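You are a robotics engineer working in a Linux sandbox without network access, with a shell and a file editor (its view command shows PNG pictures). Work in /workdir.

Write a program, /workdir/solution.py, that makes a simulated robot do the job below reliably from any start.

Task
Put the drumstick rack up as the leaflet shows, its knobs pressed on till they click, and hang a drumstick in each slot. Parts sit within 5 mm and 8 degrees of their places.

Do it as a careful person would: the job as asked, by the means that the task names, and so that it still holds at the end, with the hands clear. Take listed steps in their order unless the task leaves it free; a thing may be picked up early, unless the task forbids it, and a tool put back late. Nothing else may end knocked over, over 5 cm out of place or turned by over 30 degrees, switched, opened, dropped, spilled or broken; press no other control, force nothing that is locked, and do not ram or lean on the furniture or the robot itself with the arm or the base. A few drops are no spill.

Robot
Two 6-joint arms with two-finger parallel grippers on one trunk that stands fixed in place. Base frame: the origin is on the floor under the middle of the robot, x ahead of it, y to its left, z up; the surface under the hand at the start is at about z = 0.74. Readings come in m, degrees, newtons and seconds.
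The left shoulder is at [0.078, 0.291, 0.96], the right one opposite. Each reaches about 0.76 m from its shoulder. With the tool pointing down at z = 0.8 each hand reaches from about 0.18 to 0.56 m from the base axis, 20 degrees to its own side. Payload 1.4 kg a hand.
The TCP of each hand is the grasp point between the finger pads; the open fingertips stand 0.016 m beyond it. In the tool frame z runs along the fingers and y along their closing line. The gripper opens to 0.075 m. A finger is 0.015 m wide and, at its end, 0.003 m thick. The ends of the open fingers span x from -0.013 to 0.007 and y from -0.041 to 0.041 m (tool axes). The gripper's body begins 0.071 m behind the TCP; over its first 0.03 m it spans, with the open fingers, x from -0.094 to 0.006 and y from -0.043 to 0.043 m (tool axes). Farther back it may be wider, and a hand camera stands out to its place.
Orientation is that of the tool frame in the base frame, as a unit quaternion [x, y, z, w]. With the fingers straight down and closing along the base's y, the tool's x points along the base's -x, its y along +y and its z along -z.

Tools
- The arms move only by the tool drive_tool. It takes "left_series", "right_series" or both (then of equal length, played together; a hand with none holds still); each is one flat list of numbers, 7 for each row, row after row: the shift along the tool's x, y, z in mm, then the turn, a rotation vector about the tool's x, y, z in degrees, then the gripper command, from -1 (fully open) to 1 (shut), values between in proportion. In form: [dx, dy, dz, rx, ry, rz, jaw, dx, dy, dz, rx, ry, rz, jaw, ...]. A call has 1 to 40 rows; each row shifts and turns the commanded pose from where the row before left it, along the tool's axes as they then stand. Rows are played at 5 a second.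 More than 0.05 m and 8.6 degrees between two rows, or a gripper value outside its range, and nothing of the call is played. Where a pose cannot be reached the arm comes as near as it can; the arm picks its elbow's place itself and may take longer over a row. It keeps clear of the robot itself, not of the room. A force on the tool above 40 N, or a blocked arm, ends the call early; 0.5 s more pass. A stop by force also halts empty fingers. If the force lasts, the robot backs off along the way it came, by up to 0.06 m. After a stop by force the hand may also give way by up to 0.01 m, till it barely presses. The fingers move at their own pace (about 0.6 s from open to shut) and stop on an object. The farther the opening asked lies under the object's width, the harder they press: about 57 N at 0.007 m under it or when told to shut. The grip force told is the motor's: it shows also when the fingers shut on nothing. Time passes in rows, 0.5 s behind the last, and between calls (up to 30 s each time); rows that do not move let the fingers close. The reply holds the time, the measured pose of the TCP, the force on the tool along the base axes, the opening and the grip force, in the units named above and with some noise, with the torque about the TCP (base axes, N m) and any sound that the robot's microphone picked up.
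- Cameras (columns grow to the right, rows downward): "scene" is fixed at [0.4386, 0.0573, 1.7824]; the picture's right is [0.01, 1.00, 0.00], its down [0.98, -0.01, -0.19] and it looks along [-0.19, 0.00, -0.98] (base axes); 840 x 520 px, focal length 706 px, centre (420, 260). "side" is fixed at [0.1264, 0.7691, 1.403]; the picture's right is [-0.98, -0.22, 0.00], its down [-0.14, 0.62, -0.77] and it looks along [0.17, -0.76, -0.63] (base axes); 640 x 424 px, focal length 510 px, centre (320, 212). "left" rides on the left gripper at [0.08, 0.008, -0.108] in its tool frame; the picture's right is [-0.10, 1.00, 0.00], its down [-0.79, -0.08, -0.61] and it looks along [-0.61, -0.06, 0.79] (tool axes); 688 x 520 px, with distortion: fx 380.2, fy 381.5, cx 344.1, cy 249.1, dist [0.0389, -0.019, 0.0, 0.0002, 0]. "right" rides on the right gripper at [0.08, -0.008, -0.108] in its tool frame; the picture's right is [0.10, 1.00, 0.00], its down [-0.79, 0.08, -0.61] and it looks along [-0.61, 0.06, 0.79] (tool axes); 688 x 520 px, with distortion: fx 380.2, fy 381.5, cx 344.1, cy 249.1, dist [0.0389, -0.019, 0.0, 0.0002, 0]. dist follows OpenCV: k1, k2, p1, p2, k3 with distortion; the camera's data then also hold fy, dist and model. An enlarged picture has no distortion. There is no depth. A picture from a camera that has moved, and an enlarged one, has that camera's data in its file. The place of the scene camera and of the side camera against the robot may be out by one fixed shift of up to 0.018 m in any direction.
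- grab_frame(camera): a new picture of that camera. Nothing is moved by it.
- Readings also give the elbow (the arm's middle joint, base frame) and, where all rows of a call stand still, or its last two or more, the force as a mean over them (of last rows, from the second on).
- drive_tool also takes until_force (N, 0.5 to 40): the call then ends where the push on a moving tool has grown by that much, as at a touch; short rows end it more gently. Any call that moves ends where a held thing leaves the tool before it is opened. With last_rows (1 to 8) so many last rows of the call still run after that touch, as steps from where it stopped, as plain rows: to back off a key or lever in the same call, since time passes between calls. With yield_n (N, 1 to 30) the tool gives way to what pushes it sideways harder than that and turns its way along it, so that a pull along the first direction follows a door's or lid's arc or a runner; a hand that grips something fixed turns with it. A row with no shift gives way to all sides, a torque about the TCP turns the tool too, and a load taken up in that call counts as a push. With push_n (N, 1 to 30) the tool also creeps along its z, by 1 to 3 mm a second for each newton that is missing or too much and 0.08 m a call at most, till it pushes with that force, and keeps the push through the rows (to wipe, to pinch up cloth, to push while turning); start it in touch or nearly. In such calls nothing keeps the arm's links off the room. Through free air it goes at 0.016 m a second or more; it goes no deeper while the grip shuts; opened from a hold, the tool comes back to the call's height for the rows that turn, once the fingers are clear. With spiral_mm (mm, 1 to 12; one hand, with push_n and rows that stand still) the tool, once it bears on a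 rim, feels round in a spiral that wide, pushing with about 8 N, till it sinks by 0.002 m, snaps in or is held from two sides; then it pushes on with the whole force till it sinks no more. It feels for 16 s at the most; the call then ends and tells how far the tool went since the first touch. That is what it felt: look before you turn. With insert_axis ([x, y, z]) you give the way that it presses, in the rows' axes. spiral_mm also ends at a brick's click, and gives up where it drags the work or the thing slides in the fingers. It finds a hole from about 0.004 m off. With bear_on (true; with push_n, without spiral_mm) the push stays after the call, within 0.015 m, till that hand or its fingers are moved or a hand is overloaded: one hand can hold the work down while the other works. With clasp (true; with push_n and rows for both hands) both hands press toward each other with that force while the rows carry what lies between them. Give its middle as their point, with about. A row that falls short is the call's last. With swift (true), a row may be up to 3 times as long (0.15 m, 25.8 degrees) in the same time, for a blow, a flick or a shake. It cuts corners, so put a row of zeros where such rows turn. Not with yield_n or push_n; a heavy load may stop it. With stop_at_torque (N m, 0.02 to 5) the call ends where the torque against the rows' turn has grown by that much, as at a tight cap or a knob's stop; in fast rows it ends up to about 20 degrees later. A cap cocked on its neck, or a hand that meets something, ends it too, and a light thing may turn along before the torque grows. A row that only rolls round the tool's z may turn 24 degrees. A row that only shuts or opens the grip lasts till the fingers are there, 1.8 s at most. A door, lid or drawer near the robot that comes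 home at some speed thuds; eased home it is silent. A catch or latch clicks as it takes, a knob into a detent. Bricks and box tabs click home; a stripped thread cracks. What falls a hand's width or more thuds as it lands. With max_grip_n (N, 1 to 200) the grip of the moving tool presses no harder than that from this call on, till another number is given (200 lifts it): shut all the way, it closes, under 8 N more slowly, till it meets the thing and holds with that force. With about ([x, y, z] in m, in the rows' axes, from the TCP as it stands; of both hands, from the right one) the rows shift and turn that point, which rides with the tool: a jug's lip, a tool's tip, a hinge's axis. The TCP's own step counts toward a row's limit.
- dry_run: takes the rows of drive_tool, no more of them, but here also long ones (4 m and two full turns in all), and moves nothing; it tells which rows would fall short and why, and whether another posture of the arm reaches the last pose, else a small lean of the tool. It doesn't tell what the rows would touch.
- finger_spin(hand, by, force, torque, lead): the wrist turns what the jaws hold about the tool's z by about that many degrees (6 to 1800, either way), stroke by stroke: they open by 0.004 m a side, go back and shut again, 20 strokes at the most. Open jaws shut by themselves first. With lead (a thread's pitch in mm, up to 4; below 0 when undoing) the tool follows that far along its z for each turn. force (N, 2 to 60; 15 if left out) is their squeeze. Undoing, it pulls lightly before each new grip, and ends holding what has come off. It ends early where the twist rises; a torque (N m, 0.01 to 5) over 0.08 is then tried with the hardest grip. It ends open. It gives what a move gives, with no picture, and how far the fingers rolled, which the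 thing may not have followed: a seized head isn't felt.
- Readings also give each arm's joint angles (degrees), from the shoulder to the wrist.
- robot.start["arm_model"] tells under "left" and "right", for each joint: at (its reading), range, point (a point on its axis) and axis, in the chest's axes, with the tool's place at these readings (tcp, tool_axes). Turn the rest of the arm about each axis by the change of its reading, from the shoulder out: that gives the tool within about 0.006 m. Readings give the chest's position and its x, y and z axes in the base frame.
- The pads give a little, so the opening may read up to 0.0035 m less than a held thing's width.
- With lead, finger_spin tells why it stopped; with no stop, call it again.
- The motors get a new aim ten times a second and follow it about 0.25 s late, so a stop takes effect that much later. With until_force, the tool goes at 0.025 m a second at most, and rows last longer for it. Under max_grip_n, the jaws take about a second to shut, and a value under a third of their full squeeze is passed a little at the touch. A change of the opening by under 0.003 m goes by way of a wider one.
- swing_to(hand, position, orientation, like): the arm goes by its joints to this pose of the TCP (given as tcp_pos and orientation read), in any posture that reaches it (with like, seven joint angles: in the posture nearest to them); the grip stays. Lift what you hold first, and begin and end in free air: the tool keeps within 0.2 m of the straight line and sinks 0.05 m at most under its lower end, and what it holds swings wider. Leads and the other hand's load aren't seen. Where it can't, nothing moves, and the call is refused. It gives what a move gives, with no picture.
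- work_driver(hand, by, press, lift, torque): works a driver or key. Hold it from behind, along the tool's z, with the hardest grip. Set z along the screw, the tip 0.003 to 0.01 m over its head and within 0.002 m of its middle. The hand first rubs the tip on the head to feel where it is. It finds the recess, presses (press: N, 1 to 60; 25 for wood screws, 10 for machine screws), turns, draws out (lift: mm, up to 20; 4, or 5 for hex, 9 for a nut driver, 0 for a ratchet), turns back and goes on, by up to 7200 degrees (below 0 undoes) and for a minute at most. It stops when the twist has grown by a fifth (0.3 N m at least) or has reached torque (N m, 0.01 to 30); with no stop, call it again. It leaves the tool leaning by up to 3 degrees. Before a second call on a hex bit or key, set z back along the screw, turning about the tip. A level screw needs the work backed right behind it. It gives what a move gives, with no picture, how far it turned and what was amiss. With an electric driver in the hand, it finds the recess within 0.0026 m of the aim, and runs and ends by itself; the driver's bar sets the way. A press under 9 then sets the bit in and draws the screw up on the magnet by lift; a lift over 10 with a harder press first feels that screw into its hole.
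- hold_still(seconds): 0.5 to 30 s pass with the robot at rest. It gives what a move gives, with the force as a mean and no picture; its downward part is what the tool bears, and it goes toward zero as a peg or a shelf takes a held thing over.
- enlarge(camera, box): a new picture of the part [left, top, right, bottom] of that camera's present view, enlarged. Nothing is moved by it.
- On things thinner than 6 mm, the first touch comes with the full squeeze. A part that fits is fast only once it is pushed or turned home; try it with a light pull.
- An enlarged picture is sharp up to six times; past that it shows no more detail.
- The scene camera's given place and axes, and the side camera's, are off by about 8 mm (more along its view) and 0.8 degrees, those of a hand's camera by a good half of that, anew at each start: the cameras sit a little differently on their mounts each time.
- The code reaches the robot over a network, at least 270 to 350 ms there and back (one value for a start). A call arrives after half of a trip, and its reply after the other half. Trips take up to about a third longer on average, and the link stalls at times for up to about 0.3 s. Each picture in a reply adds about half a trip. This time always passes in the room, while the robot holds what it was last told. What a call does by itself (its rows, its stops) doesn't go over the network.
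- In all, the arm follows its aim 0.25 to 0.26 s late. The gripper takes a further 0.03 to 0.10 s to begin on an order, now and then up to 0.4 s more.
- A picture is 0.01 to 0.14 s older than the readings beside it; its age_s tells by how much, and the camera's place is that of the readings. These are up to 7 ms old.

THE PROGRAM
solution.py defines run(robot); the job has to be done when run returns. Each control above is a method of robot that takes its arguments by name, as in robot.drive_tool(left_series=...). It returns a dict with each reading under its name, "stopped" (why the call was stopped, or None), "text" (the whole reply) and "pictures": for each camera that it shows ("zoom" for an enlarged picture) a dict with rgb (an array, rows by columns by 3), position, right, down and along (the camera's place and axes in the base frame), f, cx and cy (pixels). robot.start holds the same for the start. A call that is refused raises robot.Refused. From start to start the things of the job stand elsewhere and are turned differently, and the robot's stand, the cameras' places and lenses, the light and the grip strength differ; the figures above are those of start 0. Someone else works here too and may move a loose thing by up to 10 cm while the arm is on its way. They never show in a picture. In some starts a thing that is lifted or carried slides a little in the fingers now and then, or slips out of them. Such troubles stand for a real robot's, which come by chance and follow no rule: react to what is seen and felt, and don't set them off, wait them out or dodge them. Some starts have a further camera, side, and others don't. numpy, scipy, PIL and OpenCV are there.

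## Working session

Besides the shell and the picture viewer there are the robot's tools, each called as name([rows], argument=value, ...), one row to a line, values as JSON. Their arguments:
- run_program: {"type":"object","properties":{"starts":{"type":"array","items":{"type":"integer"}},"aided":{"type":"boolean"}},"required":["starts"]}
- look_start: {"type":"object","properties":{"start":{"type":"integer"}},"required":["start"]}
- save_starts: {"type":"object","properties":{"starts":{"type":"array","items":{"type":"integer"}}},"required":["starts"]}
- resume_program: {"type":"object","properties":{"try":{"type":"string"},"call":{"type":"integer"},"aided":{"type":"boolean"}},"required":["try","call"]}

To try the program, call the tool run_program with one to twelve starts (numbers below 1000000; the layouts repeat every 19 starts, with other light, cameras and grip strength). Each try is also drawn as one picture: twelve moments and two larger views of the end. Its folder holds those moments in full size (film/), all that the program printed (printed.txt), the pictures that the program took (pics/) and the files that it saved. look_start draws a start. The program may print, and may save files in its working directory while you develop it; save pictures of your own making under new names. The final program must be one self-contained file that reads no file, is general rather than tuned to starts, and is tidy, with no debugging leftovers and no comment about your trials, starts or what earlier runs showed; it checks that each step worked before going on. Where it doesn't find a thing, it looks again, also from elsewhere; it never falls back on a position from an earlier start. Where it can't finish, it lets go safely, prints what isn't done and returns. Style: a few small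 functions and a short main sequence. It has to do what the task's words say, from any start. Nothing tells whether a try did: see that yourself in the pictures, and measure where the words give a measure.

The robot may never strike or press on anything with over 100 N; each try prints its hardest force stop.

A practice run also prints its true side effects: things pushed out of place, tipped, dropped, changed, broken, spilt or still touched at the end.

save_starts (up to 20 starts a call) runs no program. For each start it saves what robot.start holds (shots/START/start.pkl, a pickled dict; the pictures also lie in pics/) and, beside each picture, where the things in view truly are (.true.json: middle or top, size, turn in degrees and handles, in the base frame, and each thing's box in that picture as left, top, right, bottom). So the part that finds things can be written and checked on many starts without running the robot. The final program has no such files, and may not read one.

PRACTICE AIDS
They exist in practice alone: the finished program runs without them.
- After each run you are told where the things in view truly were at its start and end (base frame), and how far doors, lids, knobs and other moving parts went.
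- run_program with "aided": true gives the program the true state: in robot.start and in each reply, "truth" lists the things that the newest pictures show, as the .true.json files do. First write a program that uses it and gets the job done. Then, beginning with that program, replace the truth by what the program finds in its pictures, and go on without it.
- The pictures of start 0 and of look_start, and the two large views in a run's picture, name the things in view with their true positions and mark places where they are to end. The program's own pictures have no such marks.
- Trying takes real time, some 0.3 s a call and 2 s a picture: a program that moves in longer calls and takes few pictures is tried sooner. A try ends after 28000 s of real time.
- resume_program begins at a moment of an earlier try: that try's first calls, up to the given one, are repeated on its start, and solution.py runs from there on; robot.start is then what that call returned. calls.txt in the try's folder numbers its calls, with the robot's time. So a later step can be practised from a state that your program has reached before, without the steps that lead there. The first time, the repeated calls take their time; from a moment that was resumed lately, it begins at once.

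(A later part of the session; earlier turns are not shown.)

```bash
cd /workdir; cat src/60_find.py src/65_watch.py
```

```text
# ---------------------------------------------------------------- the rack

# How a part goes on the rack: the height of its seat over the underside of what bears it; its way
# to the seat; the points where it enters and how well these must be known; how closely it sits.
Fitting = collections.namedtuple("Fitting", "height way mouths tolerance doubt")
PIN_LENGTH = POST_LENGTH - POST_SHOULDER
FITTINGS = {
    "post": Fitting(SOCKET_FLOOR, np.outer((54, 39, 32.5, 24, 9), Z), [(0, 0, SOCKET_TOP - SOCKET_FLOOR)],
                    0.6, (0.3, 0.3, 0.3, 0.3, 0.3, 0)),
    "bar": Fitting(SOCKET_FLOOR + POST_SHOULDER, np.outer((50, 31, 23.5, 13, 1), Z),
                   [(0, y, PIN_LENGTH) for y in POST_Y], 0.7, (1.2, 1.2, 0.4, 0.15, 0.5, 0.4)),
    "knob": Fitting(POST_SHOULDER + BAR_THICK, np.outer((36, 20, 13.5, 4), Z), [(0, 0, PIN_LENGTH - BAR_THICK)],
                    0.6, (0.7, 0.7, 1.2, 0.5, 0.5, 0)),
    "drumstick": Fitting(BAR_THICK + 6, [(-64, 0, 12), (-44, 0, 7), (-32, 0, 7), (-12, 0, 7), (1, 0, 4)],
                         [(-10, 0, 0)], 1.0, (3, 1.5, 0.7, 1.5, 2.5, 3)),
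}
SPINS = {"post": range(0, 360, 5), "bar": [0], "knob": range(0, 360, 10), "drumstick": [0, 180]}


class Seat(collections.namedtuple("Seat", "name kind y below", defaults=[None])):
    """A place on the rack for a thing of one kind, y along the pan or the thing in the seat below."""

    def base(self, cell):
        return self.below.occupant(cell) if self.below else next(iter(cell.all("pan")), None)

    def pose(self, cell):
        return self.base(cell).pose @ shift([0, self.y, FITTINGS[self.kind].height])

    def ways(self, cell):
        way = self.pose(cell) @ [shift(place) for place in FITTINGS[self.kind].way]
        return [way @ turn(Z * spin) for spin in SPINS[self.kind]]

    def misfit(self, cell, thing, offset=0):
        """How far a thing is from the seat, at the points where it enters."""
        points = np.array(FITTINGS[self.kind].mouths) * Y
        return norm(apply(inv(self.pose(cell)) @ thing.pose, points) - points - offset, axis=1).max()

    def occupant(self, cell):
        things = cell.rack if self.base(cell) else []
        return next((t for t in things if t.kind == self.kind and self.misfit(cell, t) < 26), None)

    def done(self, cell):
        thing = self.occupant(cell)
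        return thing and self.misfit(cell, thing) < 4.5 and (thing in cell.fitted or self.kind != "knob")


POSTS = [Seat(f"{side} post", "post", y) for side, y in zip(SIDE, POST_Y)]
BAR = Seat("bar", "bar", 0)
KNOBS = [Seat(f"{side} knob", "knob", 0, post) for side, post in zip(SIDE, POSTS)]
SLOTS = [Seat(f"drumstick {k} from the right", "drumstick", y, BAR) for k, y in enumerate(SLOT_Y, 1)]
SEATS = [*POSTS, BAR, *KNOBS, *SLOTS]


# ---------------------------------------------------------------- finding things

COUNTS = {"board": 1, "pan": 1, "tray": 1, "bar": 1, "post": 2, "knob": 2, "drumstick": 5}
LANDMARKS = ("board", "bar", "pan", "tray")
# For each kind: the ways it can rest on the board, each with the headings to try.
RESTS = {
    "board": [(np.eye(4), range(-21, 22, 3))],
    "pan": [(np.eye(4), range(-40, 41, 4))],
    "tray": [(np.eye(4), range(-40, 41, 5))],
    "bar": [(shift(Z * 6), range(0, 360, 4))],
    "post": [(frame(Z * 12, X, Y) @ shift(-Z * 80), range(0, 360, 5))],
    "knob": [(np.eye(4), [0]), (frame(Z * 11, X, Y) @ shift(-Z * 10), range(0, 360, 20)),
             (frame(Z * KNOB_HEIGHT, -Z, Y), [0])],
    "drumstick": [(frame(Z * 21, X - 0.07 * Z, Y) @ shift(Z * 54), range(0, 360, 8))],
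}
LYING_DOUBT = {**dict.fromkeys(LANDMARKS, (8, 8, 0.2, 0.03, 0.03, 3)), "bar": (6, 6, 6, 2, 4, 3),
               "post": (6, 6, 7, 3, 3, 3), "knob": (5, 5, 1.5, 0.5, 0.5, 10), "drumstick": (6, 6, 4, 4, 4, 5)}
ASTRAY_DOUBT = {"post": (1, 1, 10, 1, 1, 0), "bar": (6, 6, 10, 3, 3, 2), "knob": (10, 10, 6, 2, 2, 0),
                "drumstick": (10, 4, 3, 4, 6, 15)}
GRIP_DOUBT = (2, 0.4, 2, 1, 5, 1)
FLIPS = {"post": frame(Z * POST_LENGTH, -Z, Y), "knob": frame(Z * KNOB_HEIGHT, -Z, Y)}
# Where a hand looks, to its side of the board's middle; from how far; its yaw, pitch and roll.
VIEWPOINTS = ((200, 430, 5, 12, 0), (60, 330, 45, 35, 10), (220, 300, -35, 3, 0), (100, 270, 10, 25, 45))


def leeway(cell, thing):
    """What moves when a thing strays from where it is thought to be, and about how far."""
    if thing in cell.loads:
        return thing.parent, 2.5 * np.array(GRIP_DOUBT)
    if thing.parent is cell.level:
        return thing, np.array(LYING_DOUBT[thing.kind])
    return thing, 2.5 * np.array(FITTINGS[thing.kind].doubt)


def follow(cell, thing, views, flip=np.eye(4), gain=0.12):
    """Notes it, and says so, if the views show a thing clearly better some way off or flipped."""
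    bodies, (mover, doubt) = cell.rack if thing is cell.pan else [thing], leeway(cell, thing)
    shade(views, cell.limbs + [other for other in cell.things if other is not thing])
    before, near = mover.state, align(views, bodies, 0 * doubt, mover)
    mover.state = before @ flip
    far = align(views, bodies, doubt, mover)
    log("strayed?", thing.kind, round(near, 2), round(far, 2), twist_between(before, mover.state), "YES" * bool(far > max(near + gain, 0.5)))
    if not (strayed := far > max(near + gain, 0.5)):
        mover.state = before
    else:
        cell.belief.track(mover, doubt / 2)
        cell.belief.fit(views, bodies)
    return strayed


def expect(cell, *things):
    if cell.belief.match(*things, benefit=1) < 0.36:
        raise Setback(f"the {things[0].kind} is not where it should be")


def confirm(cell, thing, *views):
    """Studies the views; it is a setback if they show that the thing is not about where it was."""
    cell.study(*views)
    follow(cell, thing, views)
    if thing.kind in FLIPS and thing.parent is cell.level and follow(cell, thing, views, FLIPS[thing.kind], 0.07):
        raise Setback(f"the {thing.kind} lies the other way round")
    expect(cell, thing)


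def lookalikes(cell, kind):
    """The known edges, seen from above, that could be taken for a thing of this kind."""
    return cKDTree(cloud_tree(cell.things * (kind == "post")).data[:, :2])


def candidates(cell, views, kind, margin):
    """Likely poses of a loose thing, up to margin beside the board, each with a handicap."""
    corners = np.array([(0, -800), (760, 800)]) if kind == "board" or not cell.all("board") else cell.board.cloud()[:, :2]
    area = corners.min(0) - margin, corners.max(0) + margin
    for rank, (rest, yaws) in enumerate(RESTS[kind]):
        spots = spot(views, kind, shift(Z * cell.level.point()) @ rest, yaws, area, lookalikes(cell, kind))[:COUNTS[kind] + 3]
        for pose, score in spots:
            yield pose, 0.15 * (rank > 0) + (spots[0][1] - score) * (kind in LANDMARKS)
            if kind == "post":
                yield pose @ FLIPS[kind], 0


def oddity(cell, views, thing):
    """What speaks against a small thing lying there: its colour, its height, or a place beside the board."""
    if thing.kind in LANDMARKS:
        return 0
    (inside, outside), cloud = colouring(views, thing), apply(inv(cell.board.pose), thing.cloud())
    beside = box_gap(cloud * (1, 1, 0), *BOARD).mean() > 0
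    return 0.1 * beside + 0.25 * (ramp(inside - outside, 0.4, 0.15) + ramp(inside, 0.6, 0.35)
                                  + ramp(abs(cloud[:, 2].min() - 5 + 14 * beside), 10, 20))


def sightings(cell, views, kind, margin):
    """Things of a kind that the views may show, loose or on the rack: their score, body and seat."""
    taken = lookalikes(cell, kind)
    for pose, handicap in candidates(cell, views, kind, margin):
        thing = Body(kind, pose)
        score = align(views, [thing], LYING_DOUBT[kind]) - handicap - oddity(cell, views, thing)
        yield score - np.mean(taken.query(thing.cloud()[:, :2])[0] < 8) / 2, thing, None
    for seat in (seat for seat in SEATS if seat.kind == kind and seat.base(cell)):
        for doubt, handicap in ((2.5 * np.array(FITTINGS[kind].doubt), 0.05), (ASTRAY_DOUBT[kind], 0.15)):
            thing = Body(kind, seat.pose(cell))
            yield align(views, [thing], doubt) - handicap, thing, seat


def standing(cell, views, thing):
    """The score of a known thing; it has a head start, most of all on the rack."""
    match = align(views, [Body(thing.kind, thing.pose)], leeway(cell, thing)[1] / 10, benefit=0.6)
    return match + (0.15 - oddity(cell, views, thing) if thing.parent is cell.level else 0.25)


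def search_kind(cell, views, kind, margin):
    """Decides anew where the things of a kind are; the wider the margin, the less it takes."""
    known = [thing for thing in cell.all(kind) if thing not in cell.loads]
    cell.things = [thing for thing in cell.things if thing not in known]
    shade(views, cell.things)
    found = [(standing(cell, views, thing), thing, None) for thing in known] + [*sightings(cell, views, kind, margin)]
    log(kind, [(round(float(m), 2), *t.point().round().astype(int).tolist(), "K" * (t in known) + "S" * bool(s)) for m, t, s in sorted(found, key=lambda entry: -entry[0])][:2*COUNTS[kind]+3])
    for score, thing, seat in sorted(found, key=lambda entry: 0.1 * len(cell.missed(entry[1])) - entry[0]):
        apart = all(norm(thing.middle() - other.middle()) > 21 for other in cell.all(kind))
        if score > 0.55 - margin / 1500 and apart and len(cell.all(kind)) < COUNTS[kind]:
            cell.things.append(thing)
            if seat:
                cell.put(thing, cell.pan, FITTINGS[kind].doubt)
            elif thing not in known:
                cell.lay(thing)
    if kind in ("board", "pan") and not cell.all(kind):
        cell.things += known
    for thing in (thing for thing in cell.things if thing.parent in known):
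        thing.parent = cell.pan


def search(cell, views, kinds, margin=10):
    """Looks for the things of these kinds in frozen views, up to margin beside the board."""
    for view in views:
        view.shade(cell.things)
        align([view], [t for t in cell.things if t not in cell.loads], (4, 4, 4, 0.5, 0.5, 0.5), view.camera)
    for kind in (kind for kind in kinds if kind != "post" or not BAR.done(cell)):
        search_kind(cell, views, kind, margin)


def overview(cell, number):
    """Frozen views of the board from one of the pairs of viewpoints, by the hands that are free."""
    aside, distance, yaw, pitch, roll = VIEWPOINTS[number]
    views = []
    for arm in (arm for arm in cell.arms if not arm.load):
        s = SIDE[arm.hand]
        room = Room(cell, arm).carry(FULL_OPENING)
        tools = (arm.looking(cell.board.point(x, -s * aside), distance, s * yaw, pitch, s * roll) for x in range(0, 90, 15))
        for tool in itertools.islice((tool for tool in tools if room.gap_at(tool) > 2 * SAFE_GAP), 1):
            arm.jaw = FULL_OPENING
            travel(cell, arm, tool)
            views += snapshots(cell, arm.camera)
    return views


def snapshots(cell, *cameras):
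    """Studies a wide view from each camera; returns those, frozen, whose camera's place is known."""
    views = [cell.picture(camera) for camera in cameras]
    for view in views:
        cell.study(view, least=0.5, guesses=12)
    return [view.frozen(cell.limbs) for view in views
            if any(np.trace(cell.belief.between(view.camera, thing, thing.point())) < 200 for thing in cell.things)]


def survey(cell):
    """Finds the things, and learns the arms' errors by looking at them in several postures."""
    for arm in cell.arms:
        glide(cell, arm, parked(arm), pace=0.7)
    views = [cell.picture(cell.scene).frozen(cell.limbs)]
    cell.things += [Body("board", pose) for pose, _ in candidates(cell, views, "board", 0)][:1]
    for kind in ("bar", "pan"):
        search_kind(cell, views, kind, 50)
    cell.things = cell.all("bar") + cell.all("pan")
    views = snapshots(cell, *cell.wide)
    search(cell, views[1:] or views, LANDMARKS)
    search(cell, views + overview(cell, 0), COUNTS)
    for number in range(1, len(VIEWPOINTS)):
        overview(cell, number)
    cell.fixtures = [Body(thing.kind + " holder", thing.pose) for thing in cell.all("post") + cell.all("bar")]


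def look_again(cell):
    """Takes stock of all things, from more places and farther around while any is missing."""
    for arm in sorted(cell.arms, key=lambda arm: bool(arm.load)):
        travel(cell, arm, parked(arm))
    views = snapshots(cell, cell.scene)
    for number in range(len(VIEWPOINTS)):
        views += overview(cell, number)
        search(cell, views, COUNTS, margin=10 + 70 * number)
        if len(cell.things) == sum(COUNTS.values()):
            break


# ---------------------------------------------------------------- looking closely

def watch(cell, arm, target, doubt, weights, sweep):
    """Takes a hand's camera to where a look at the target will shrink this doubt the most, if it can.

    It keeps out of the way of the other arm, which is going to shift by the offsets in sweep.
    """
    room, other = Room(cell, arm).carry(FULL_OPENING), cell.other(arm)
    room.other = cKDTree(np.vstack([room.other.data + offset for offset in sweep]))
    screens = cloud_tree(body for body in [other, *other.links, cell.pedestal, *cell.things]
                         if norm(body.cloud() - target, axis=1).min() > 22)
    options = []
    for view in itertools.product((200, 260, 340, 430), range(-135, 136, 15), range(5, 70, 15), [0], (-0.5, 0, 0.5)):
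        tool = arm.looking(target, *view)
        if (q := arm.joints(tool)) is not None and joint_room(q) > 3:
            sight = apply(tool, arm.camera.state[:3, 3]) - target
            left = inv(inv(doubt) + (np.eye(3) - np.outer(unit(sight), unit(sight))) * (1000 / norm(sight)) ** 2)
            options.append((np.sqrt(np.diag(left) @ weights) + norm((q - arm.q) * LEVERS) / 8000, q, tool, sight))
    usable = (tool for _, q, tool, sight in sorted(options, key=lambda option: option[0])
              if (screens.query(np.linspace(target, target + sight, 50))[0] > np.linspace(4, 25, 50)).all()
              and room.gap(q) > 18)
    for tool in itertools.islice(usable, 0, 60, 3):
        if route(room, tool, 150):
            arm.jaw = FULL_OPENING
            log("watch", arm.hand, "from", apply(tool, arm.camera.state[:3, 3]) - target)
            travel(cell, arm, tool)
            return True
    return False


def sight_in(cell, arm, thing, base, targets, tolerances, sweep=(0,)):
    """Looks from several sides till the thing's place at these points of the base is known that well."""
    weights = 1 / np.square(tolerances)
    for _ in range(3):
        doubts = [(point, cell.belief.between(thing, base, point)) for point in targets]
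        point, doubt = max(doubts, key=lambda entry: np.diag(entry[1]) @ weights)
        log("doubt", thing.kind, np.sqrt(np.diag(doubt)))
        if np.diag(doubt) @ weights < 1 or not watch(cell, arm, point, doubt, weights / weights.max(), sweep):
            break
        around = point + 10 * Z + 40 * np.r_[np.eye(3), -np.eye(3)]
        views = cell.picture(arm.camera), cell.picture(arm.camera, around)
        confirm(cell, thing, *views)
        follow(cell, cell.pan, views)
        expect(cell, *cell.rack)
```

```bash
cd /workdir; cat src/70_handle.py src/80_build.py
```

```text
# ---------------------------------------------------------------- picking up and putting down

# The place on the thing and its width there, how much wider the fingers open, the hand's turn
# relative to the thing as it lies, how far toward the fingertips the place lies, and, if the
# thing is to swing down in a light grip as it is lifted, the hand's pitch when it hangs.
Grasp = collections.namedtuple("Grasp", "place width spare yaw pitch depth hang", defaults=[0])
Choice = collections.namedtuple("Choice", "ease arm thing grasp", defaults=[0, None, None, None])

PITCHES = (-38, -30, -24, -20, -17, -14, -11, -8, -5, 0, 6, 12, 20, 28, 37, 46)
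GRASP_RANGES = {
    "post": [(np.outer((80, 90, 70, 99, 60), Z), [12], [16], (0, 180), PITCHES, (8.5, 12.5))],
    "bar": [([(-11, 26.5, 4.5), (-11, -26.5, 4.5)], [35], [13], (0, 180), PITCHES, (8, 13.5)),
            ([(0, 26.5, 4.5), (0, -26.5, 4.5)], [48], (13, 8), (90, -90), PITCHES, (9, 13.5))],
    "knob": [([Z * 11], [22], [14], range(0, 360, 15), PITCHES, [9])],
    "drumstick": [([Z], [24], [9], (0, 180), PITCHES, [8], (15, 25, 35))],
}
LIFT, HOIST = shift(Z * 45), shift(Z * 145)
LIGHT_GRIP, FULL_GRIP = 4, 200
# How far off its way a thing may lean, and how it is tilted when it is put down.
LEANS = {"drumstick": (0, 7, -7, 14, -14)}
LANDINGS = {"drumstick": shift(-Z * 90) @ turn(-Y * 35) @ shift(Z * 90)}


def upright(thing):
    return abs(thing.axis[2]) > 0.7


def liking(grasp):
    return (1 - abs(grasp.pitch) / 200) * (1 - grasp.hang / 400) * 8 / grasp.depth * (1 if grasp.spare > 8 else 0.6)


def grasps(thing):
    """The grasps that suit a thing as it lies, the best liked first."""
    options = [Grasp(*values) for ranges in GRASP_RANGES[thing.kind] for values in itertools.product(*ranges)]
    options = [g._replace(hang=0) for g in options] if upright(thing) else [g for g in options if g.yaw % 180 == 0]
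    return sorted(options, key=liking, reverse=True)


def grasp_pose(thing, grasp):
    _, across, up = thing.pose[:3, :3].T
    if not upright(thing):
        across, up = np.cross(Z, up), Z - up[2] * up * (not grasp.hang)
    return (frame(thing.point(*grasp.place), up * np.sign(up[2]), across)
            @ tool_pose(0, grasp.yaw, grasp.pitch) @ shift(-Z * grasp.depth))


def above(thing, grasp, height=45):
    """The tool's pose on its way down to a grasp; near the pedestal that way slants."""
    return shift(height * (Z + X * ramp(thing.middle()[0], 205, 185) / 2)) @ grasp_pose(thing, grasp)


def withdrawn(tool):
    return shift(Z * 20) @ tool @ shift(-Z * 28)


def lifted(thing, grasp):
    """The tool's pose once the thing has been picked up, and that pose as seen from the thing."""
    if not grasp.hang:
        return above(thing, grasp), inv(thing.pose) @ grasp_pose(thing, grasp)
    return (HOIST @ grasp_pose(thing, grasp._replace(pitch=grasp.hang)),
            tool_pose(grasp.place, 0, grasp.hang) @ shift(-Z * grasp.depth))


def ease(room, tools, least):
    """How comfortably the tool can take all these poses; zero if no more than the least asked."""
    postures, worst = [], 14
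    for tool in tools:
        postures.append(room.arm.joints(tool))
        if postures[-1] is None or (worst := min(worst, joint_room(postures[-1]))) <= least:
            return 0
    for q in postures[::-1]:
        if (worst := min(worst, 3 * room.gap(q))) <= least:
            return 0
    return worst


def best_way(room, ways, hold, least=0):
    """The easiest of some ways of the held thing, with its ease; the fingers have to open level."""
    best = 0, None
    for way in (way for way in ways if abs(way[-1, 2] @ hold[:, 1]) < 0.3):
        tools = [*way @ hold, withdrawn(way[-1] @ hold)]
        best = max(best, (ease(room, tools, max(best[0], least)), way), key=lambda entry: entry[0])
    return best


def choose_grasp(cell, things, ways, least=1.5):
    """The easiest choice for picking one of the things up and taking it along one of the ways."""
    best = Choice()
    for thing, arm in itertools.product(things, cell.arms):
        room, missed = Room(cell, arm, [thing], alone=True), cell.missed(thing)
        for grasp in grasps(thing):
            tool, (raised, hold) = grasp_pose(thing, grasp), lifted(thing, grasp)
            luck = np.prod([0.5 if (old.yaw, old.depth) == (grasp.yaw, grasp.depth) else 0.8 for old in missed])
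            needed = max(best.ease / luck, least) / liking(grasp)
            room.carry(grasp.width + (-4 if grasp.hang else grasp.spare))
            if picking := ease(room, [*between(raised, tool, 5 if grasp.hang else 2), above(thing, grasp), tool], needed):
                if placing := best_way(room, ways, hold, needed)[0]:
                    best = Choice(min(picking, placing) * liking(grasp) * luck, arm, thing, grasp)
    log("grasp", best[0], best[1] and (best[1].hand, best[2].kind, best[2].point()), best[3] and tuple(best[3]))
    return best


def check_load(cell, arm, *cameras):
    """Looks at the held thing, which may have slid in the fingers."""
    confirm(cell, arm.load, *(cell.picture(camera) for camera in (arm.camera, *cameras)))


def take_hold(cell, arm, thing, grasp):
    """Grips a thing, looking at it on the way in."""
    cell.misses.append((thing.middle(), grasp))
    arm.jaw, arm.grasp = grasp.width + grasp.spare, grasp
    approach(cell, arm, [above(thing, grasp), grasp_pose(thing, grasp), lifted(thing, grasp)[0]])
    for height, within in ((27, 5), (0, 1)):
        confirm(cell, thing, cell.picture(arm.camera))
        if Room(cell, arm, [thing]).gap_at(grasp_pose(thing, grasp)) < -4:
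            raise Setback(f"the {thing.kind} has got out of the hand's reach")
        settle(cell, arm, above(thing, grasp, height), within)
    log("at grasp", twist_between(arm.pose, grasp_pose(thing, grasp)), arm.force)
    set_jaw(cell, arm, 0, max_grip_n=LIGHT_GRIP if grasp.hang else FULL_GRIP)
    log("opening", arm.opening, arm.force)
    if not -5 < arm.opening - grasp.width < 2.5:
        raise Setback(f"the fingers missed the {thing.kind}")
    cell.misses.pop()
    arm.load = thing
    cell.put(arm.grip, arm, GRIP_DOUBT, arm.pose @ shift(Z * grasp.depth))
    cell.put(thing, arm.grip, np.zeros(6), arm.pose @ inv(lifted(thing, grasp)[1]))


def pick(cell, arm, thing, grasp):
    rise = inv(grasp_pose(thing, grasp)) @ lifted(thing, grasp)[0]
    take_hold(cell, arm, thing, grasp)
    glide(cell, arm, arm.pose @ rise, pace=0.2, wait=3)
    if grasp.hang:
        set_jaw(cell, arm, 0, max_grip_n=FULL_GRIP)
    check_load(cell, arm)


def holding(arm, pose):
    """The tool's pose at which the held thing has this pose."""
    return pose @ inv(arm.load.pose) @ arm.pose


def way_for_load(cell, arm, ways):
    """The easiest of the ways for the thing as it is held, or None."""
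    room, hold = Room(cell, arm, alone=True).carry(arm.grasp.width + arm.grasp.spare), holding(arm, np.eye(4))
    found = (best_way(room, ways @ turn(Y * lean), hold)[1] for lean in LEANS.get(arm.load.kind, [0]))
    return next((way for way in found if way is not None), None)


def carry_to(cell, arm, ways):
    """Brings the held thing to the beginning of one of the ways, and returns that way."""
    for _ in range(3):
        if (way := way_for_load(cell, arm, ways)) is None:
            raise Setback(f"the {arm.load.kind} cannot be brought to its place in this grip")
        approach(cell, arm, holding(arm, way))
        cell.belief.track(arm.grip, GRIP_DOUBT)
        before = arm.grip.state
        check_load(cell, arm)
        if norm(twist_between(before, arm.grip.state)) < 5:
            break
    return way


def let_go(cell, arm):
    arm.load = None
    set_jaw(cell, arm, arm.grasp.width + arm.grasp.spare)
    glide(cell, arm, withdrawn(arm.pose), pace=0.2)


def free_places(cell, thing, near):
    """Poses in which a thing could rest clear of all else, those near a point first."""
    kind, places = thing.kind, []
    others = cKDTree(cloud_tree(t for t in [*cell.things, *cell.fixtures, cell.pedestal] if t is not thing).data[:, :2])
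    spots = apply(cell.board.pose, list(itertools.product(range(-100, 101, 25), range(-375, 376, 30), [0])))
    spots = spots[(np.abs(apply(inv(cell.pan.pose), spots)[:, :2]) > (60, 172)).any(1)]
    for (rest, yaws), point in itertools.product(RESTS[kind][:2], spots):
        for yaw in range(0, 360, 45) if len(yaws) > 1 else yaws:
            cloud = Body(kind, pose := shift(point) @ turn(Z * yaw) @ rest).cloud()
            if others.query(cloud[::7, :2], distance_upper_bound=25)[0].min() > 25:
                places.append(shift(Z * (point[2] - cloud[:, 2].min())) @ pose)
    jitter = np.random.default_rng(0)
    return sorted(places, key=lambda pose: norm(pose[:3, 3] - near) - 300 * pose[2, 2] + jitter.normal(0, 50))


def ways_down(kind, place):
    way = np.array([LIFT @ place, shift(Z * 2) @ place]) @ LANDINGS.get(kind, np.eye(4))
    return [way @ turn(Z * spin) for spin in SPINS[kind]]


def put_down(cell, arm, places):
    thing = arm.load
    way = carry_to(cell, arm, [way for place in places for way in ways_down(thing.kind, place)])
    with contextlib.suppress(Setback):
        settle(cell, arm, holding(arm, way[-1]), 2)
    cell.lay(thing)
    let_go(cell, arm)


def relay(cell, thing, ways):
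    """Moves a thing to where it is easily picked up for these ways; tells whether that was possible."""
    cell.things.remove(thing)
    for place in free_places(cell, thing, ways[0][0][:3, 3] * (0.7, 0.3, 1))[:40]:
        choice = choose_grasp(cell, [thing], ways_down(thing.kind, place), 3)
        if choice.arm and choose_grasp(cell, [Body(thing.kind, place)], ways, 4).arm:
            cell.things.append(thing)
            pick(cell, *choice[1:])
            put_down(cell, choice.arm, [place])
            return True
    cell.things.append(thing)
    return False


def fetch(cell, kind, ways):
    """Picks up a loose thing of this kind, so that it can go along one of the ways; returns the arm."""
    if not cell.loose(kind):
        raise Setback(f"no loose {kind} is to be seen")
    for thing in cell.loose(kind):
        sight_in(cell, cell.left if thing.middle()[1] > 0 else cell.right, thing, cell.board, [thing.middle()], (9, 9, 1.5))
    choice = choose_grasp(cell, cell.loose(kind), ways)
    thing = choice.thing or cell.loose(kind)[0]
    if choice.ease < 4 * 0.5 ** len(cell.missed(thing)) and relay(cell, thing, ways):
        choice = choose_grasp(cell, cell.loose(kind), ways)
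    if not choice.arm:
        cell.misses.append((thing.middle(), grasps(thing)[0]))
        raise Setback(f"no {kind} can be reached")
    pick(cell, *choice[1:])
    return choice.arm


# ---------------------------------------------------------------- putting the rack up

def line_up(cell, arm, seat):
    """Carries the held thing to the mouth of its seat; returns the rest of its way, seen from there."""
    fitting, origin, helper = FITTINGS[seat.kind], seat.pose(cell), cell.other(arm)
    way = inv(origin) @ carry_to(cell, arm, seat.ways(cell))
    sweep = apply(origin, way[:, :3, 3]) - apply(origin, way[0, :3, 3])
    look = functools.partial(sight_in, cell, helper, arm.load, seat.base(cell), apply(origin, fitting.mouths), sweep=sweep)
    look(fitting.tolerance * np.r_[1.1, 1.1, 2])
    guide(cell, arm, seat, way[1], 1.5)
    check_load(cell, arm, helper.camera)
    look((1.5, 1.5, 3))
    guide(cell, arm, seat, way[2], 1.3 * fitting.tolerance)
    return way


def guide(cell, arm, seat, pose, within):
    """Feels the held thing's way to a pose as seen from its seat."""
    points = apply(inv(holding(arm, np.eye(4))), np.array(FITTINGS[seat.kind].mouths) * Y)
    try: #DEV
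     settle(cell, arm, holding(arm, seat.pose(cell) @ pose), within, points)
    finally: log("guide", pose[:3, 3], twist_between(seat.pose(cell) @ pose, arm.load.pose), "F", arm.force) #DEV


def press_home(cell, arm):
    """Presses the held knob down till it clicks, or else as hard as is safe, and eases off again."""
    for _ in range(6):
        if cell.sounds or arm.force[2] > 25:
            break
        glide(cell, arm, shift(-Z * 3.5) @ arm.pose, pace=0.05, wait=2)
        log("press", arm.force)
    if arm.force[2] > 8:
        glide(cell, arm, shift(Z * arm.force[2] / 4) @ arm.pose, pace=0.1)


def put_in(cell, arm, seat, way):
    """Moves the held thing into its seat; if it does not go in, it is drawn back."""
    cell.sounds.clear()
    try:
        for pose in way[3:]:
            guide(cell, arm, seat, pose, 2)
        if seat.kind == "knob":
            press_home(cell, arm)
        check_load(cell, arm, cell.other(arm).camera)
        expect(cell, *cell.rack)
        log("misfit", seat.misfit(cell, arm.load, way[-1][:3, 3]), seat.misfit(cell, arm.load), cell.belief.match(*cell.rack, benefit=1))
        if seat.misfit(cell, arm.load, way[-1][:3, 3]) > 8:
            raise Setback(f"the {seat.name} did not go into its place")
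        if seat.kind == "knob" and not cell.sounds and seat.misfit(cell, arm.load) > 3:
            raise Setback(f"the {seat.name} did not click")
    except Setback:
        for pose in way[2::-1] if arm.opening > 3 else []:
            guide(cell, arm, seat, pose, 4)
        raise


def release(cell, arm, seat):
    """Lets go of the thing in its seat, and looks whether it stays there."""
    thing = arm.load
    cell.belief.fade(cell.pan, 0.995, LYING_DOUBT["pan"])
    for part in cell.rack[1:]:
        cell.belief.fade(part, 0.8, FITTINGS[part.kind].doubt)
    cell.put(thing, cell.pan, FITTINGS[seat.kind].doubt, seat.pose(cell))
    cell.fitted.add(thing)
    let_go(cell, arm)
    confirm(cell, thing, *(cell.picture(each.camera) for each in cell.arms))
    log("INSTALLED", seat.name, seat.misfit(cell, thing), twist_between(seat.pose(cell), thing.pose))


def install(cell, seat):
    """Brings a thing to its seat, or sets one right that is nearly there."""
    arm = next((arm for arm in cell.arms if arm.load), None)
    if not arm and (thing := seat.occupant(cell)):
        beside = seat.kind == "knob" and norm((thing.point() - seat.pose(cell)[:3, 3])[:2]) > 5
        choice = choose_grasp(cell, [thing], [way if beside else way[-1:] for way in seat.ways(cell)], 0)
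        if not (arm := choice.arm):
            raise Setback(f"the {seat.name} cannot be set right")
        if beside:
            return pick(cell, *choice[1:])
        take_hold(cell, *choice[1:])
        way = inv(seat.pose(cell)) @ min(seat.ways(cell), key=lambda way: norm(way[-1] - arm.load.pose))
        way[3:] = way[-1]
    else:
        arm = arm or fetch(cell, seat.kind, seat.ways(cell))
        way = line_up(cell, arm, seat)
    put_in(cell, arm, seat, way)
    release(cell, arm, seat)


def back_off(cell):
    """Notes what has slipped away, opens fingers that hold nothing, and lifts the hands clear."""
    for arm in cell.arms:
        if arm.load and arm.opening < 3:
            cell.things.remove(arm.load)
            arm.load = None
        if not arm.load and not arm.jaw:
            set_jaw(cell, arm, min(arm.opening + arm.grasp.spare, FULL_OPENING))
        if Room(cell, arm).gap(arm.q) < SAFE_GAP:
            glide(cell, arm, LIFT @ arm.pose, pace=0.2, until_force=15)


def empty_hands(cell):
    for arm in (arm for arm in cell.arms if arm.load):
        put_down(cell, arm, free_places(cell, arm.load, arm.point())[:150])


def open_seats(cell):
    return [seat for seat in SEATS if not seat.done(cell)]


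def recover(cell, afresh):
    """Gets the hands clear, looks at everything anew, and puts down what cannot go on as it is held."""
    back_off(cell)
    for arm in cell.arms:
        cell.belief.fade(arm, 0.99, ARM_DOUBT)
    for thing in (thing for kind in LYING_DOUBT if kind != "board" for thing in cell.loose(kind)):
        cell.belief.fade(thing, 0.96, LYING_DOUBT[thing.kind])
    look_again(cell)
    for arm, seat in itertools.product((arm for arm in cell.arms if arm.load), open_seats(cell)[:1]):
        if afresh or seat.kind != arm.load.kind or way_for_load(cell, arm, seat.ways(cell)) is None:
            empty_hands(cell)


def assemble(cell):
    """Works through the seats in the leaflet's order, looking anew after each setback and at the end."""
    setbacks, unsure = collections.Counter(), False
    while unsure or open_seats(cell):
        seat = next(iter(open_seats(cell)), None)
        try:
            if unsure:
                recover(cell, afresh=setbacks[seat] % 4 == 3)
            else:
                save(cell) #DEV
                install(cell, seat)
            unsure = not unsure and not open_seats(cell)
        except (Setback, cell.robot.Refused) as setback:
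            print("Setback:", setback)
            log("SETBACK", setback)
            setbacks[seat], unsure = setbacks[seat] + 1, True
            if setbacks[seat] > 4:
                return


def withdraw(cell):
    """Leaves the hands empty and clear."""
    for step in (back_off, empty_hands):
        with contextlib.suppress(Setback):
            step(cell)
    for arm in cell.arms:
        with contextlib.suppress(Setback):
            if arm.load:
                drop = arm.load.cloud()[:, 2].min() - cell.level.point()[2]
                glide(cell, arm, shift(-Z * drop) @ arm.pose, until_force=8)
                cell.lay(arm.load)
                let_go(cell, arm)
            travel(cell, arm, parked(arm))


def run(robot):
    cell = restore(robot) #DEV
    if not cell: #DEV
     cell = Cell(robot)
     survey(cell)
    assemble(cell)
    withdraw(cell)
    for seat in open_seats(cell):
        print(f"Not done: the {seat.name}")
```

```bash
cd /workdir; cat dev/rec.py dev/mock.py dev/sub.py tmp/s2.py dev/looks.py
```

```text
import pickle as _pickle, time as _time, traceback as _tb, cv2 as _cv2
_LOG=open('log.txt','w',buffering=1); _REC=open('rec.pkl','wb'); _N=[0,0.0]
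np.set_printoptions(precision=2,suppress=True,linewidth=170)
_TRUTH={}
_MID={'post':(80,'rack post'),'bar':(4.5,'slotted bar'),'knob':(10,'post knob'),'drumstick':(-53.6,'chicken drumstick'),'pan':(17,'drip pan')}
def log(*a): print('[%d %.0fs]'%tuple(_N),*a,file=_LOG)
def note(kind,**k): _pickle.dump((kind,_N[0],k,None),_REC); _REC.flush()
def _pack(r):
    r=dict(r); r['pictures']={c:{**p,'rgb':_cv2.imencode('.jpg',p['rgb'][...,::-1],[_cv2.IMWRITE_JPEG_QUALITY,98,_cv2.IMWRITE_JPEG_SAMPLING_FACTOR,_cv2.IMWRITE_JPEG_SAMPLING_FACTOR_444])[1]} for c,p in r.get('pictures',{}).items()}
    return r
class _Rec:
    def __init__(s,robot):
        s._r=robot; s.start=robot.start; s.Refused=robot.Refused; s.spent={}
        _pickle.dump(('start',0,{},_pack(robot.start)),_REC)
    def __getattr__(s,name):
        def call(**k):
            t=_time.time(); _N[0]+=1
            r=getattr(s._r,name)(**k)
            a=s.spent.setdefault(name,[0,0]); a[0]+=1; a[1]=round(a[1]+_time.time()-t,1)
            _N[1]=r.get('time_s',_N[1])
            _pickle.dump((name,_N[0],k,_pack(r)),_REC); _REC.flush()
            extra={a:b for a,b in r.items() if not a.startswith(('left_','right_','chest','left joints','right joints')) and a not in('text','time_s','pictures','truth') and b}
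            if r.get('truth'): _TRUTH[_N[0]]=r['truth']
            if extra: log('   reply',name,extra)
            return r
        return call
def _overlay(view,bodies):
    im=np.clip(view.rgb,0,255).astype('u1')
    for b in bodies:
        for s in b.solids:
            if not s.colour: continue
            P,px,n,d=view.contour(b,s)
            if not len(P): continue
            hit=Outline(view,b,s,np.eye(6),np.zeros((6,6))).pull(0)[2]>.5
            for p,h in zip(px,hit): _cv2.circle(im,tuple(np.int32(p*16)),14,(0,255,0) if h else (0,0,255),-1,_cv2.LINE_AA,4)
    return im
_study=Cell.study; _picture=Cell.picture
def _pic(c,*a,**k):
    v=_picture(c,*a,**k); v.n=_N[0]; return v
def _st(c,*views,**k):
    before={b:b.pose for b in c.arms+c.things}; t=_time.time()
    r=_study(c,*views,**k)
    for v in views:
        im=_overlay(v,c.things+[c.pedestal]); _cv2.putText(im,str(getattr(v,'n',0)),(4,22),0,.8,(255,0,255),2)
        _cv2.imwrite('v%03d.jpg'%getattr(v,'n',0),im[...,::-1])
    log('  study',[v.camera.kind for v in views],' '.join('%s:%.2f'%(b.kind[:4],c.belief.match(b)) for b in c.things if c.belief.match(b)>0),
        ' '.join('%s%s'%(a.hand[0].upper(),(a.point()-before[a][:3,3]).round(1).tolist()) for a in c.arms),'%.1fs'%(_time.time()-t))
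    T=[t for v in views for t in _TRUTH.get(getattr(v,'n',0),[])];o=[]
    for b in c.things:
        if b.kind in _MID and c.belief.match(b)>0:
            E=[(b.point(0,0,_MID[b.kind][0])-np.array(t['centre'])*1000,t) for t in T if t['name']==_MID[b.kind][1]]
            if E:
                e,t=min(E,key=lambda e:norm(e[0]))
                if 2.5<norm(e)<30 or b.parent.kind=='grip': o.append('%s%s'%(b.kind[:4],e.round(1).tolist())+(' yaw %s tilt %s (est %.0f)'%(t['yaw'],t.get('tilt'),angle(b.axis,Z)) if b.parent is not c.level else ''))
    for a in c.arms:
        if a.load: o.append('GRIP %s'%twist_between(shift(Z*a.grasp.depth),a.grip.state).round(1).tolist())
    if o: log('     err',*o)
    return r
Cell.study=_st; Cell.picture=_pic
_run=run
def run(robot):
    r=_Rec(robot); t=_time.time()
    try: _run(r)
    except Exception: log(_tb.format_exc()); print("EXC",_tb.format_exc().splitlines()[-1])
    finally: log('real %.0f s'%(_time.time()-t),r.spent,'cpu %.0f'%_time.process_time())
def save(cell):
    """dev: store the cell so that resume_program can go on from this call"""
    cell.drive(cell.left,STILL)
    bodies=[];ids={}
    def enc(v):
        if isinstance(v,(Body,Belief,View)):
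            if id(v) not in ids:
                ids[id(v)]=len(bodies);bodies.append(None);i=ids[id(v)]
                bodies[i]=(type(v).__name__,{k:enc(x) for k,x in v.__dict__.items() if k not in('solids','hits','rgb','depths','backdrop')})
            return ('@',ids[id(v)])
        if isinstance(v,set): return ('S',[enc(x) for x in v])
        if isinstance(v,list): return ('L',[enc(x) for x in v])
        if isinstance(v,dict): return ('D',[(enc(k),enc(x)) for k,x in v.items()])
        if isinstance(v,Grasp): return ('G',tuple(v))
        return ('V',v)
    top={k:enc(v) for k,v in cell.__dict__.items() if k!='robot'};top['misses']=('V',[])
    _pickle.dump((top,bodies),open('cell_%d.pkl'%round(_N[1]*10),'wb'));log('SAVED call',_N[0])
def restore(robot):
    import glob
    f=sorted(glob.glob('/workdir/runs/*/cell_%d.pkl'%round(robot.start['time_s']*10)))
    if not f: return None
    top,bodies=_pickle.load(open(f[-1],'rb'));objs=[object.__new__(globals()[n]) for n,_ in bodies]
    def dec(e):
        t,v=e
        return objs[v] if t=='@' else {dec(x) for x in v} if t=='S' else Grasp(*v) if t=='G' else [dec(x) for x in v] if t=='L' else {dec(k):dec(x) for k,x in v} if t=='D' else v
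    for o,(n,d) in zip(objs,bodies):
        o.__dict__.update({k:dec(v) for k,v in d.items()})
        if isinstance(o,Body): o.solids=SHAPES.get(o.kind,[])
    cell=object.__new__(Cell);cell.__dict__.update({k:dec(v) for k,v in top.items()});cell.robot=robot
    cell.belief.hits={}
    for a in cell.arms: a.read(robot.start)
    log('restored',f[-1]);return cell
# kinematic mock robot with a crude renderer: python dev/mock.py LAYOUT... ; env DROP=n,n (grasp numbers that get dropped), MOVE=n
import os;os.environ['OMP_NUM_THREADS']=os.environ['OPENBLAS_NUM_THREADS']='1'
exec(open('/workdir/dev/off.py').read());cv2.setNumThreads(1)
COL={'yellow':(200,170,50),'steel':(165,165,170),'chrome':(165,165,170),'red':(190,60,60),'black':(35,35,35),'bore':(40,40,40),'slate':(60,60,64),'skin':(205,150,125),None:(45,45,48)}
class Mock:
    class Refused(Exception): pass
    def __init__(s,i):
        import json
        s.rng=np.random.default_rng(i);s.s0=pickle.load(open(f'/workdir/shots/{i}/start.pkl','rb'));s.t=0;s.grasps=0
        s.drop=[int(x) for x in os.environ.get('DROP','').split(',') if x]
        th={}
        for c in ('scene','side','left','right'):
            for t in json.load(open(f'/workdir/shots/{i}/pics/000_{c}.true.json'))['things']: th[t['name'],tuple(t['centre'])]=t
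        b=np.array([t['centre'] for t in th.values() if 'board' in t['name']][0])*1000;b[2]=754
        s.things=[Body('board',shift(b)),Body('pan',shift(b+[50,-20,0])),Body('tray',shift(b+[0,290,0])),Body('bar',shift(b+[-95,-20,8]))]+[Body('post',frame(b+[-30,y,16],X,Y)) for y in(-250,-315)]
        K=[np.array(t['centre'])*1000-10*Z for t in th.values() if 'knob' in t['name']]+[b+[-100,-390,0]]
        s.things+=[Body('knob',shift(k)) for k in K[:2]]
        s.things+=[Body('drumstick',shift(b+[x,y,0])@turn(Z*a)@RESTS['drumstick'][0][0]) for x,y,a in((-97,309,-87),(-46,271,86),(2,309,-88),(44,271,95),(98,309,-92))]
        s.arms={h:Arm(h,s.s0) for h in SIDE}
        for a in s.arms.values():
            a.step(a.state,s.rng.normal(0,.8,30)*ARM_DOUBT);a.camera.state=nudged(a.told_mount,s.rng.normal(0,1,6)*[3,3,3,.3,.3,.3])
        s.scene=Body('scene',nudged(told_pose(s.s0['pictures']['scene']),s.rng.normal(0,1,6)*[9,9,9,.5,.5,.5]))
        s.start={**s.reply(),'pictures':{c:s.shot(c) for c in('scene','left','right')}}
    def reply(s,**k):
        r={'stopped':None,'text':'','time_s':s.t}
        for h,a in s.arms.items(): r.update({h+'_tcp_pos':a.reading[:3,3]/1000,h+'_orientation':Rotation.from_matrix(a.reading[:3,:3]).as_quat(),h+'_opening':a.opening/1000,h+'_wrist_force':[0,0,0],h+'_grip_force':0})
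        return {**r,**k}
    def shot(s,c,box=None):
        s.t+=1.2;p={k:v for k,v in s.s0['pictures'][c].items() if k not in('dist','fy')};H,W=p['rgb'].shape[:2]
        if c in s.arms: T=s.arms[c].reading@s.arms[c].told_mount;p.update(position=T[:3,3]/1000,down=T[:3,1],along=T[:3,2])
        if box: k=W/(box[2]-box[0]);p.update(f=p['f']*k,cx=(p['cx']-box[0])*k,cy=(p['cy']-box[1])*k)
        v=View(p,s.arms[c].camera if c in s.arms else s.scene);im=np.full((2*H,2*W,3),205,'u1');F=[];Ci=inv(v.camera.pose)
        def add(P,col,z=None):
            L=apply(Ci,P)
            if L[:,2].max()<25: return
            if L[:,2].min()<25:
                Q=[]
                for a,b in zip(L,np.roll(L,-1,0)):
                    if a[2]>=25: Q.append(a)
                    if (a[2]>=25)!=(b[2]>=25): Q.append(a+(b-a)*(25-a[2])/(b[2]-a[2]))
                L=np.array(Q)
            F.append((z or L[:,2].mean(),np.int32(np.clip(((v.centre+v.f*L[:,:2]/L[:,2:])*2+.5),-3e4,3e4)*16),col))
        for n,b in enumerate(s.things+[Body('pedestal')]+[x for a in s.arms.values() for x in(a,*a.links)]):
            T=b.pose;eye=apply(inv(T),v.camera.point())
            for so in b.solids:
                fr=so.facing(eye)>0;flat=not so.hides and so.colour!='bore'
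                for P in apply(T,so.quads[fr[1:-1]]): add(P,tuple(c*(.75 if b.kind in('pan','post') else .9) for c in COL[so.colour]),1e5-n if flat else None)
                for P in apply(T,so.a[[0,-1]][fr[[0,-1],0]]): add(P,COL[so.colour],1e5-n if flat else apply(Ci,P)[:,2].mean()-5 if so.colour=='bore' else None)
        for z,P,col in sorted(F,key=lambda f:-f[0]): cv2.fillPoly(im,[P],col,8,4)
        p['rgb']=cv2.resize(im,(W,H),interpolation=cv2.INTER_AREA);return p
    def grab_frame(s,camera): return {'pictures':{camera:s.shot(camera)}}
    def enlarge(s,camera,box): return {'pictures':{'zoom':s.shot(camera,box)}}
    def rest(s,t):
        H={'post':4,'bar':144,'knob':153,'drumstick':159}
        for k,y in [(e.kind,e.y+(e.below.y if e.below else 0)) for e in SEATS]:
            p=s.things[1].point(0,y,H[k])
            if k==t.kind and norm(t.point()-p)<14: t.state=frame(p,Z,t.pose[:3,1])
    def fall(s,t):
        rests=RESTS[t.kind];p=t.middle();p[2]=754;b=s.things[0].point();t.parent=None
        for k in range(300):
            t.state=shift(p+np.r_[s.rng.normal(0,20+k/2,2),0])@turn(Z*s.rng.uniform(-180,180)*(.08 if t.kind=='bar' else 1))@rests[s.rng.integers(len(rests))][0]
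            t.state=shift(Z*(754-t.cloud()[:,2].min()))@t.state
            if cloud_tree([o for o in s.things if o is not t]).query(t.cloud())[0].min()>8 and (abs(t.cloud()-b)[:,:2]<[150,440]).all(): break
        log('MOCK fell',t.kind,t.point()-b,t.axis)
    def drive_tool(s,**k):
        out={}
        for h,a in s.arms.items():
            if h+'_series' not in k: continue
            R=np.reshape(k[h+'_series'],(-1,7));assert 0<len(R)<=40 and norm(R[:,:3],axis=1).max()<50 and norm(R[:,3:6],axis=1).max()<8.6 and abs(R[:,6]).max()<=1
            s.t+=.8+.2*len(R);o=s.arms['left' if h=='right' else 'right'];tree=cloud_tree([t for t in s.things if t is not a.load]+[o,*o.links]);worst=99
            for n,r in enumerate(R):
                a.stand(a.reading@nudged(np.eye(4),r[:6]))
                if joint_room(a.q)<-2: log('MOCK joint limit',h,a.q)
                want=37.5*(1-r[6])
                if a.load and want>a.opening: a.load.state=a.load.pose;a.load.parent=None;log('MOCK released',a.load.kind,apply(inv(s.things[1].pose),a.load.point()),a.load.axis);s.rest(a.load);a.load=None
                if not a.load:
                    for t in s.things[3:]:
                        L=apply(inv(a.pose),t.cloud());L=L[(L[:,0]<7)&(L[:,0]>-22+L[:,2])&(L[:,2]<16)&(L[:,2]>-30)&(abs(L[:,1])<a.opening/2)]
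                        if len(L) and np.ptp(L[:,1])>want:
                            t.state=shift(-Y*(L[:,1].max()+L[:,1].min())/2)@inv(a.pose)@t.pose;t.parent=a;a.load=t;want=np.ptp(L[:,1])-1;s.grasps+=1;break
                    a.opening=want;a.solids=gripper_solids(round(want))
                s.light=k.get('max_grip_n',0)==4 if 'max_grip_n' in k else getattr(s,'light',0)
                if s.light and a.load and a.load.point()[2]>880: a.load.state=inv(a.pose)@frame(a.load.point(),Z,a.load.pose[:3,1])
                worst=min(worst,tree.query(a.cloud(),distance_upper_bound=20)[0].min(),a.cloud()[:,2].min()-752)
                if a.load and s.grasps in s.drop and n>6: s.fall(a.load);a.load=None;a.opening=0;a.solids=gripper_solids(0);out['stopped']='dropped';break
            if worst<2: log('MOCK near miss',h,round(worst,1))
            if a.load and a.load.kind=='knob' and 140<apply(inv(s.things[1].pose),a.load.point())[2]<154: out['heard']='snap'
        return s.reply(**out)
if __name__=='__main__':
    for i in sys.argv[1:]:
        os.system('rm -f v*.jpg');_N[:]=0,0;_LOG=open(f'log{i}.txt','w',buffering=1);m=Mock(int(i));run(m)
        print(i,'calls',_N[0],'sim s',round(m.t),[(t.kind[:4],*apply(inv(m.things[1].pose),t.point()).round().astype(int).tolist()) for t in m.things[3:]])
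def sub(p,*pairs):
    import glob
    p=glob.glob('/workdir/src/'+p+'*')[0] if p[0].isdigit() else '/workdir/'+p;s=open(p).read()
    for a,b in zip(pairs[::2],pairs[1::2]):
        if isinstance(a,tuple):
            i=s.index(a[0]);j=s.index(a[1],i+1) if a[1] else len(s);s=s[:i]+b+s[j:]
        else:
            assert s.count(a)==1,(p,s.count(a),a);s=s.replace(a,b)
    open(p,'w').write(s)
exec(open('/workdir/dev/looks.py').read())
for run in sys.argv[1:]:
  _LOG=open('s2_%s.txt'%run,'w')
  for N,c,views,T in itertools.islice(episodes(run),5):
    log('EPISODE',N);search(c,views,COUNTS)
    print(run,N,len(c.things),' '.join('%s%s %.0f'%(t.kind[0],'R'*(t.parent is c.pan),wrong(t,T)) for t in c.things if t.kind in _MID),flush=True)
# offline: episodes(run) yields (call, cell, frozen views, truth) for every look-round that ends in a saved cell
exec(open('/workdir/dev/cell.py').read())
import re
Cell.study=_study
def episodes(run,most=3):
    R=[r for r in load(run) if r[3] is not None]
    for N in map(int,re.findall(r'SAVED call (\d+)',open(f'/workdir/runs/{run}/log.txt').read())):
        S=[n for n in range(max(N-20,1),N) if R[n][2].get('camera')=='scene']
        if not S: continue
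        c=cell_of(run,round(R[N][3]['time_s']*10));views=[];T={}
        for n in range(S[-1]-3,N):
            name,_,k,r=R[n]
            if name=='drive_tool':
                for a in c.arms: a.read(r)
            elif n>=S[-1] and name=='grab_frame' and len(views)<most:
                c.robot.grab_frame=staticmethod(lambda camera:{'pictures':{camera:pic(r,camera)}})
                views+=snapshots(c,*[x for x in (c.scene,c.left.camera,c.right.camera) if x.kind==k['camera']])
                T.update({(t['name'],tuple(t['centre'])):t for t in r.get('truth',[])})
        yield N,c,views,list(T.values())
def wrong(t,T): return min([norm(t.point(0,0,_MID[t.kind][0])-np.array(x['centre'])*1000) for x in T if x['name']==_MID[t.kind][1]]+[999])
```

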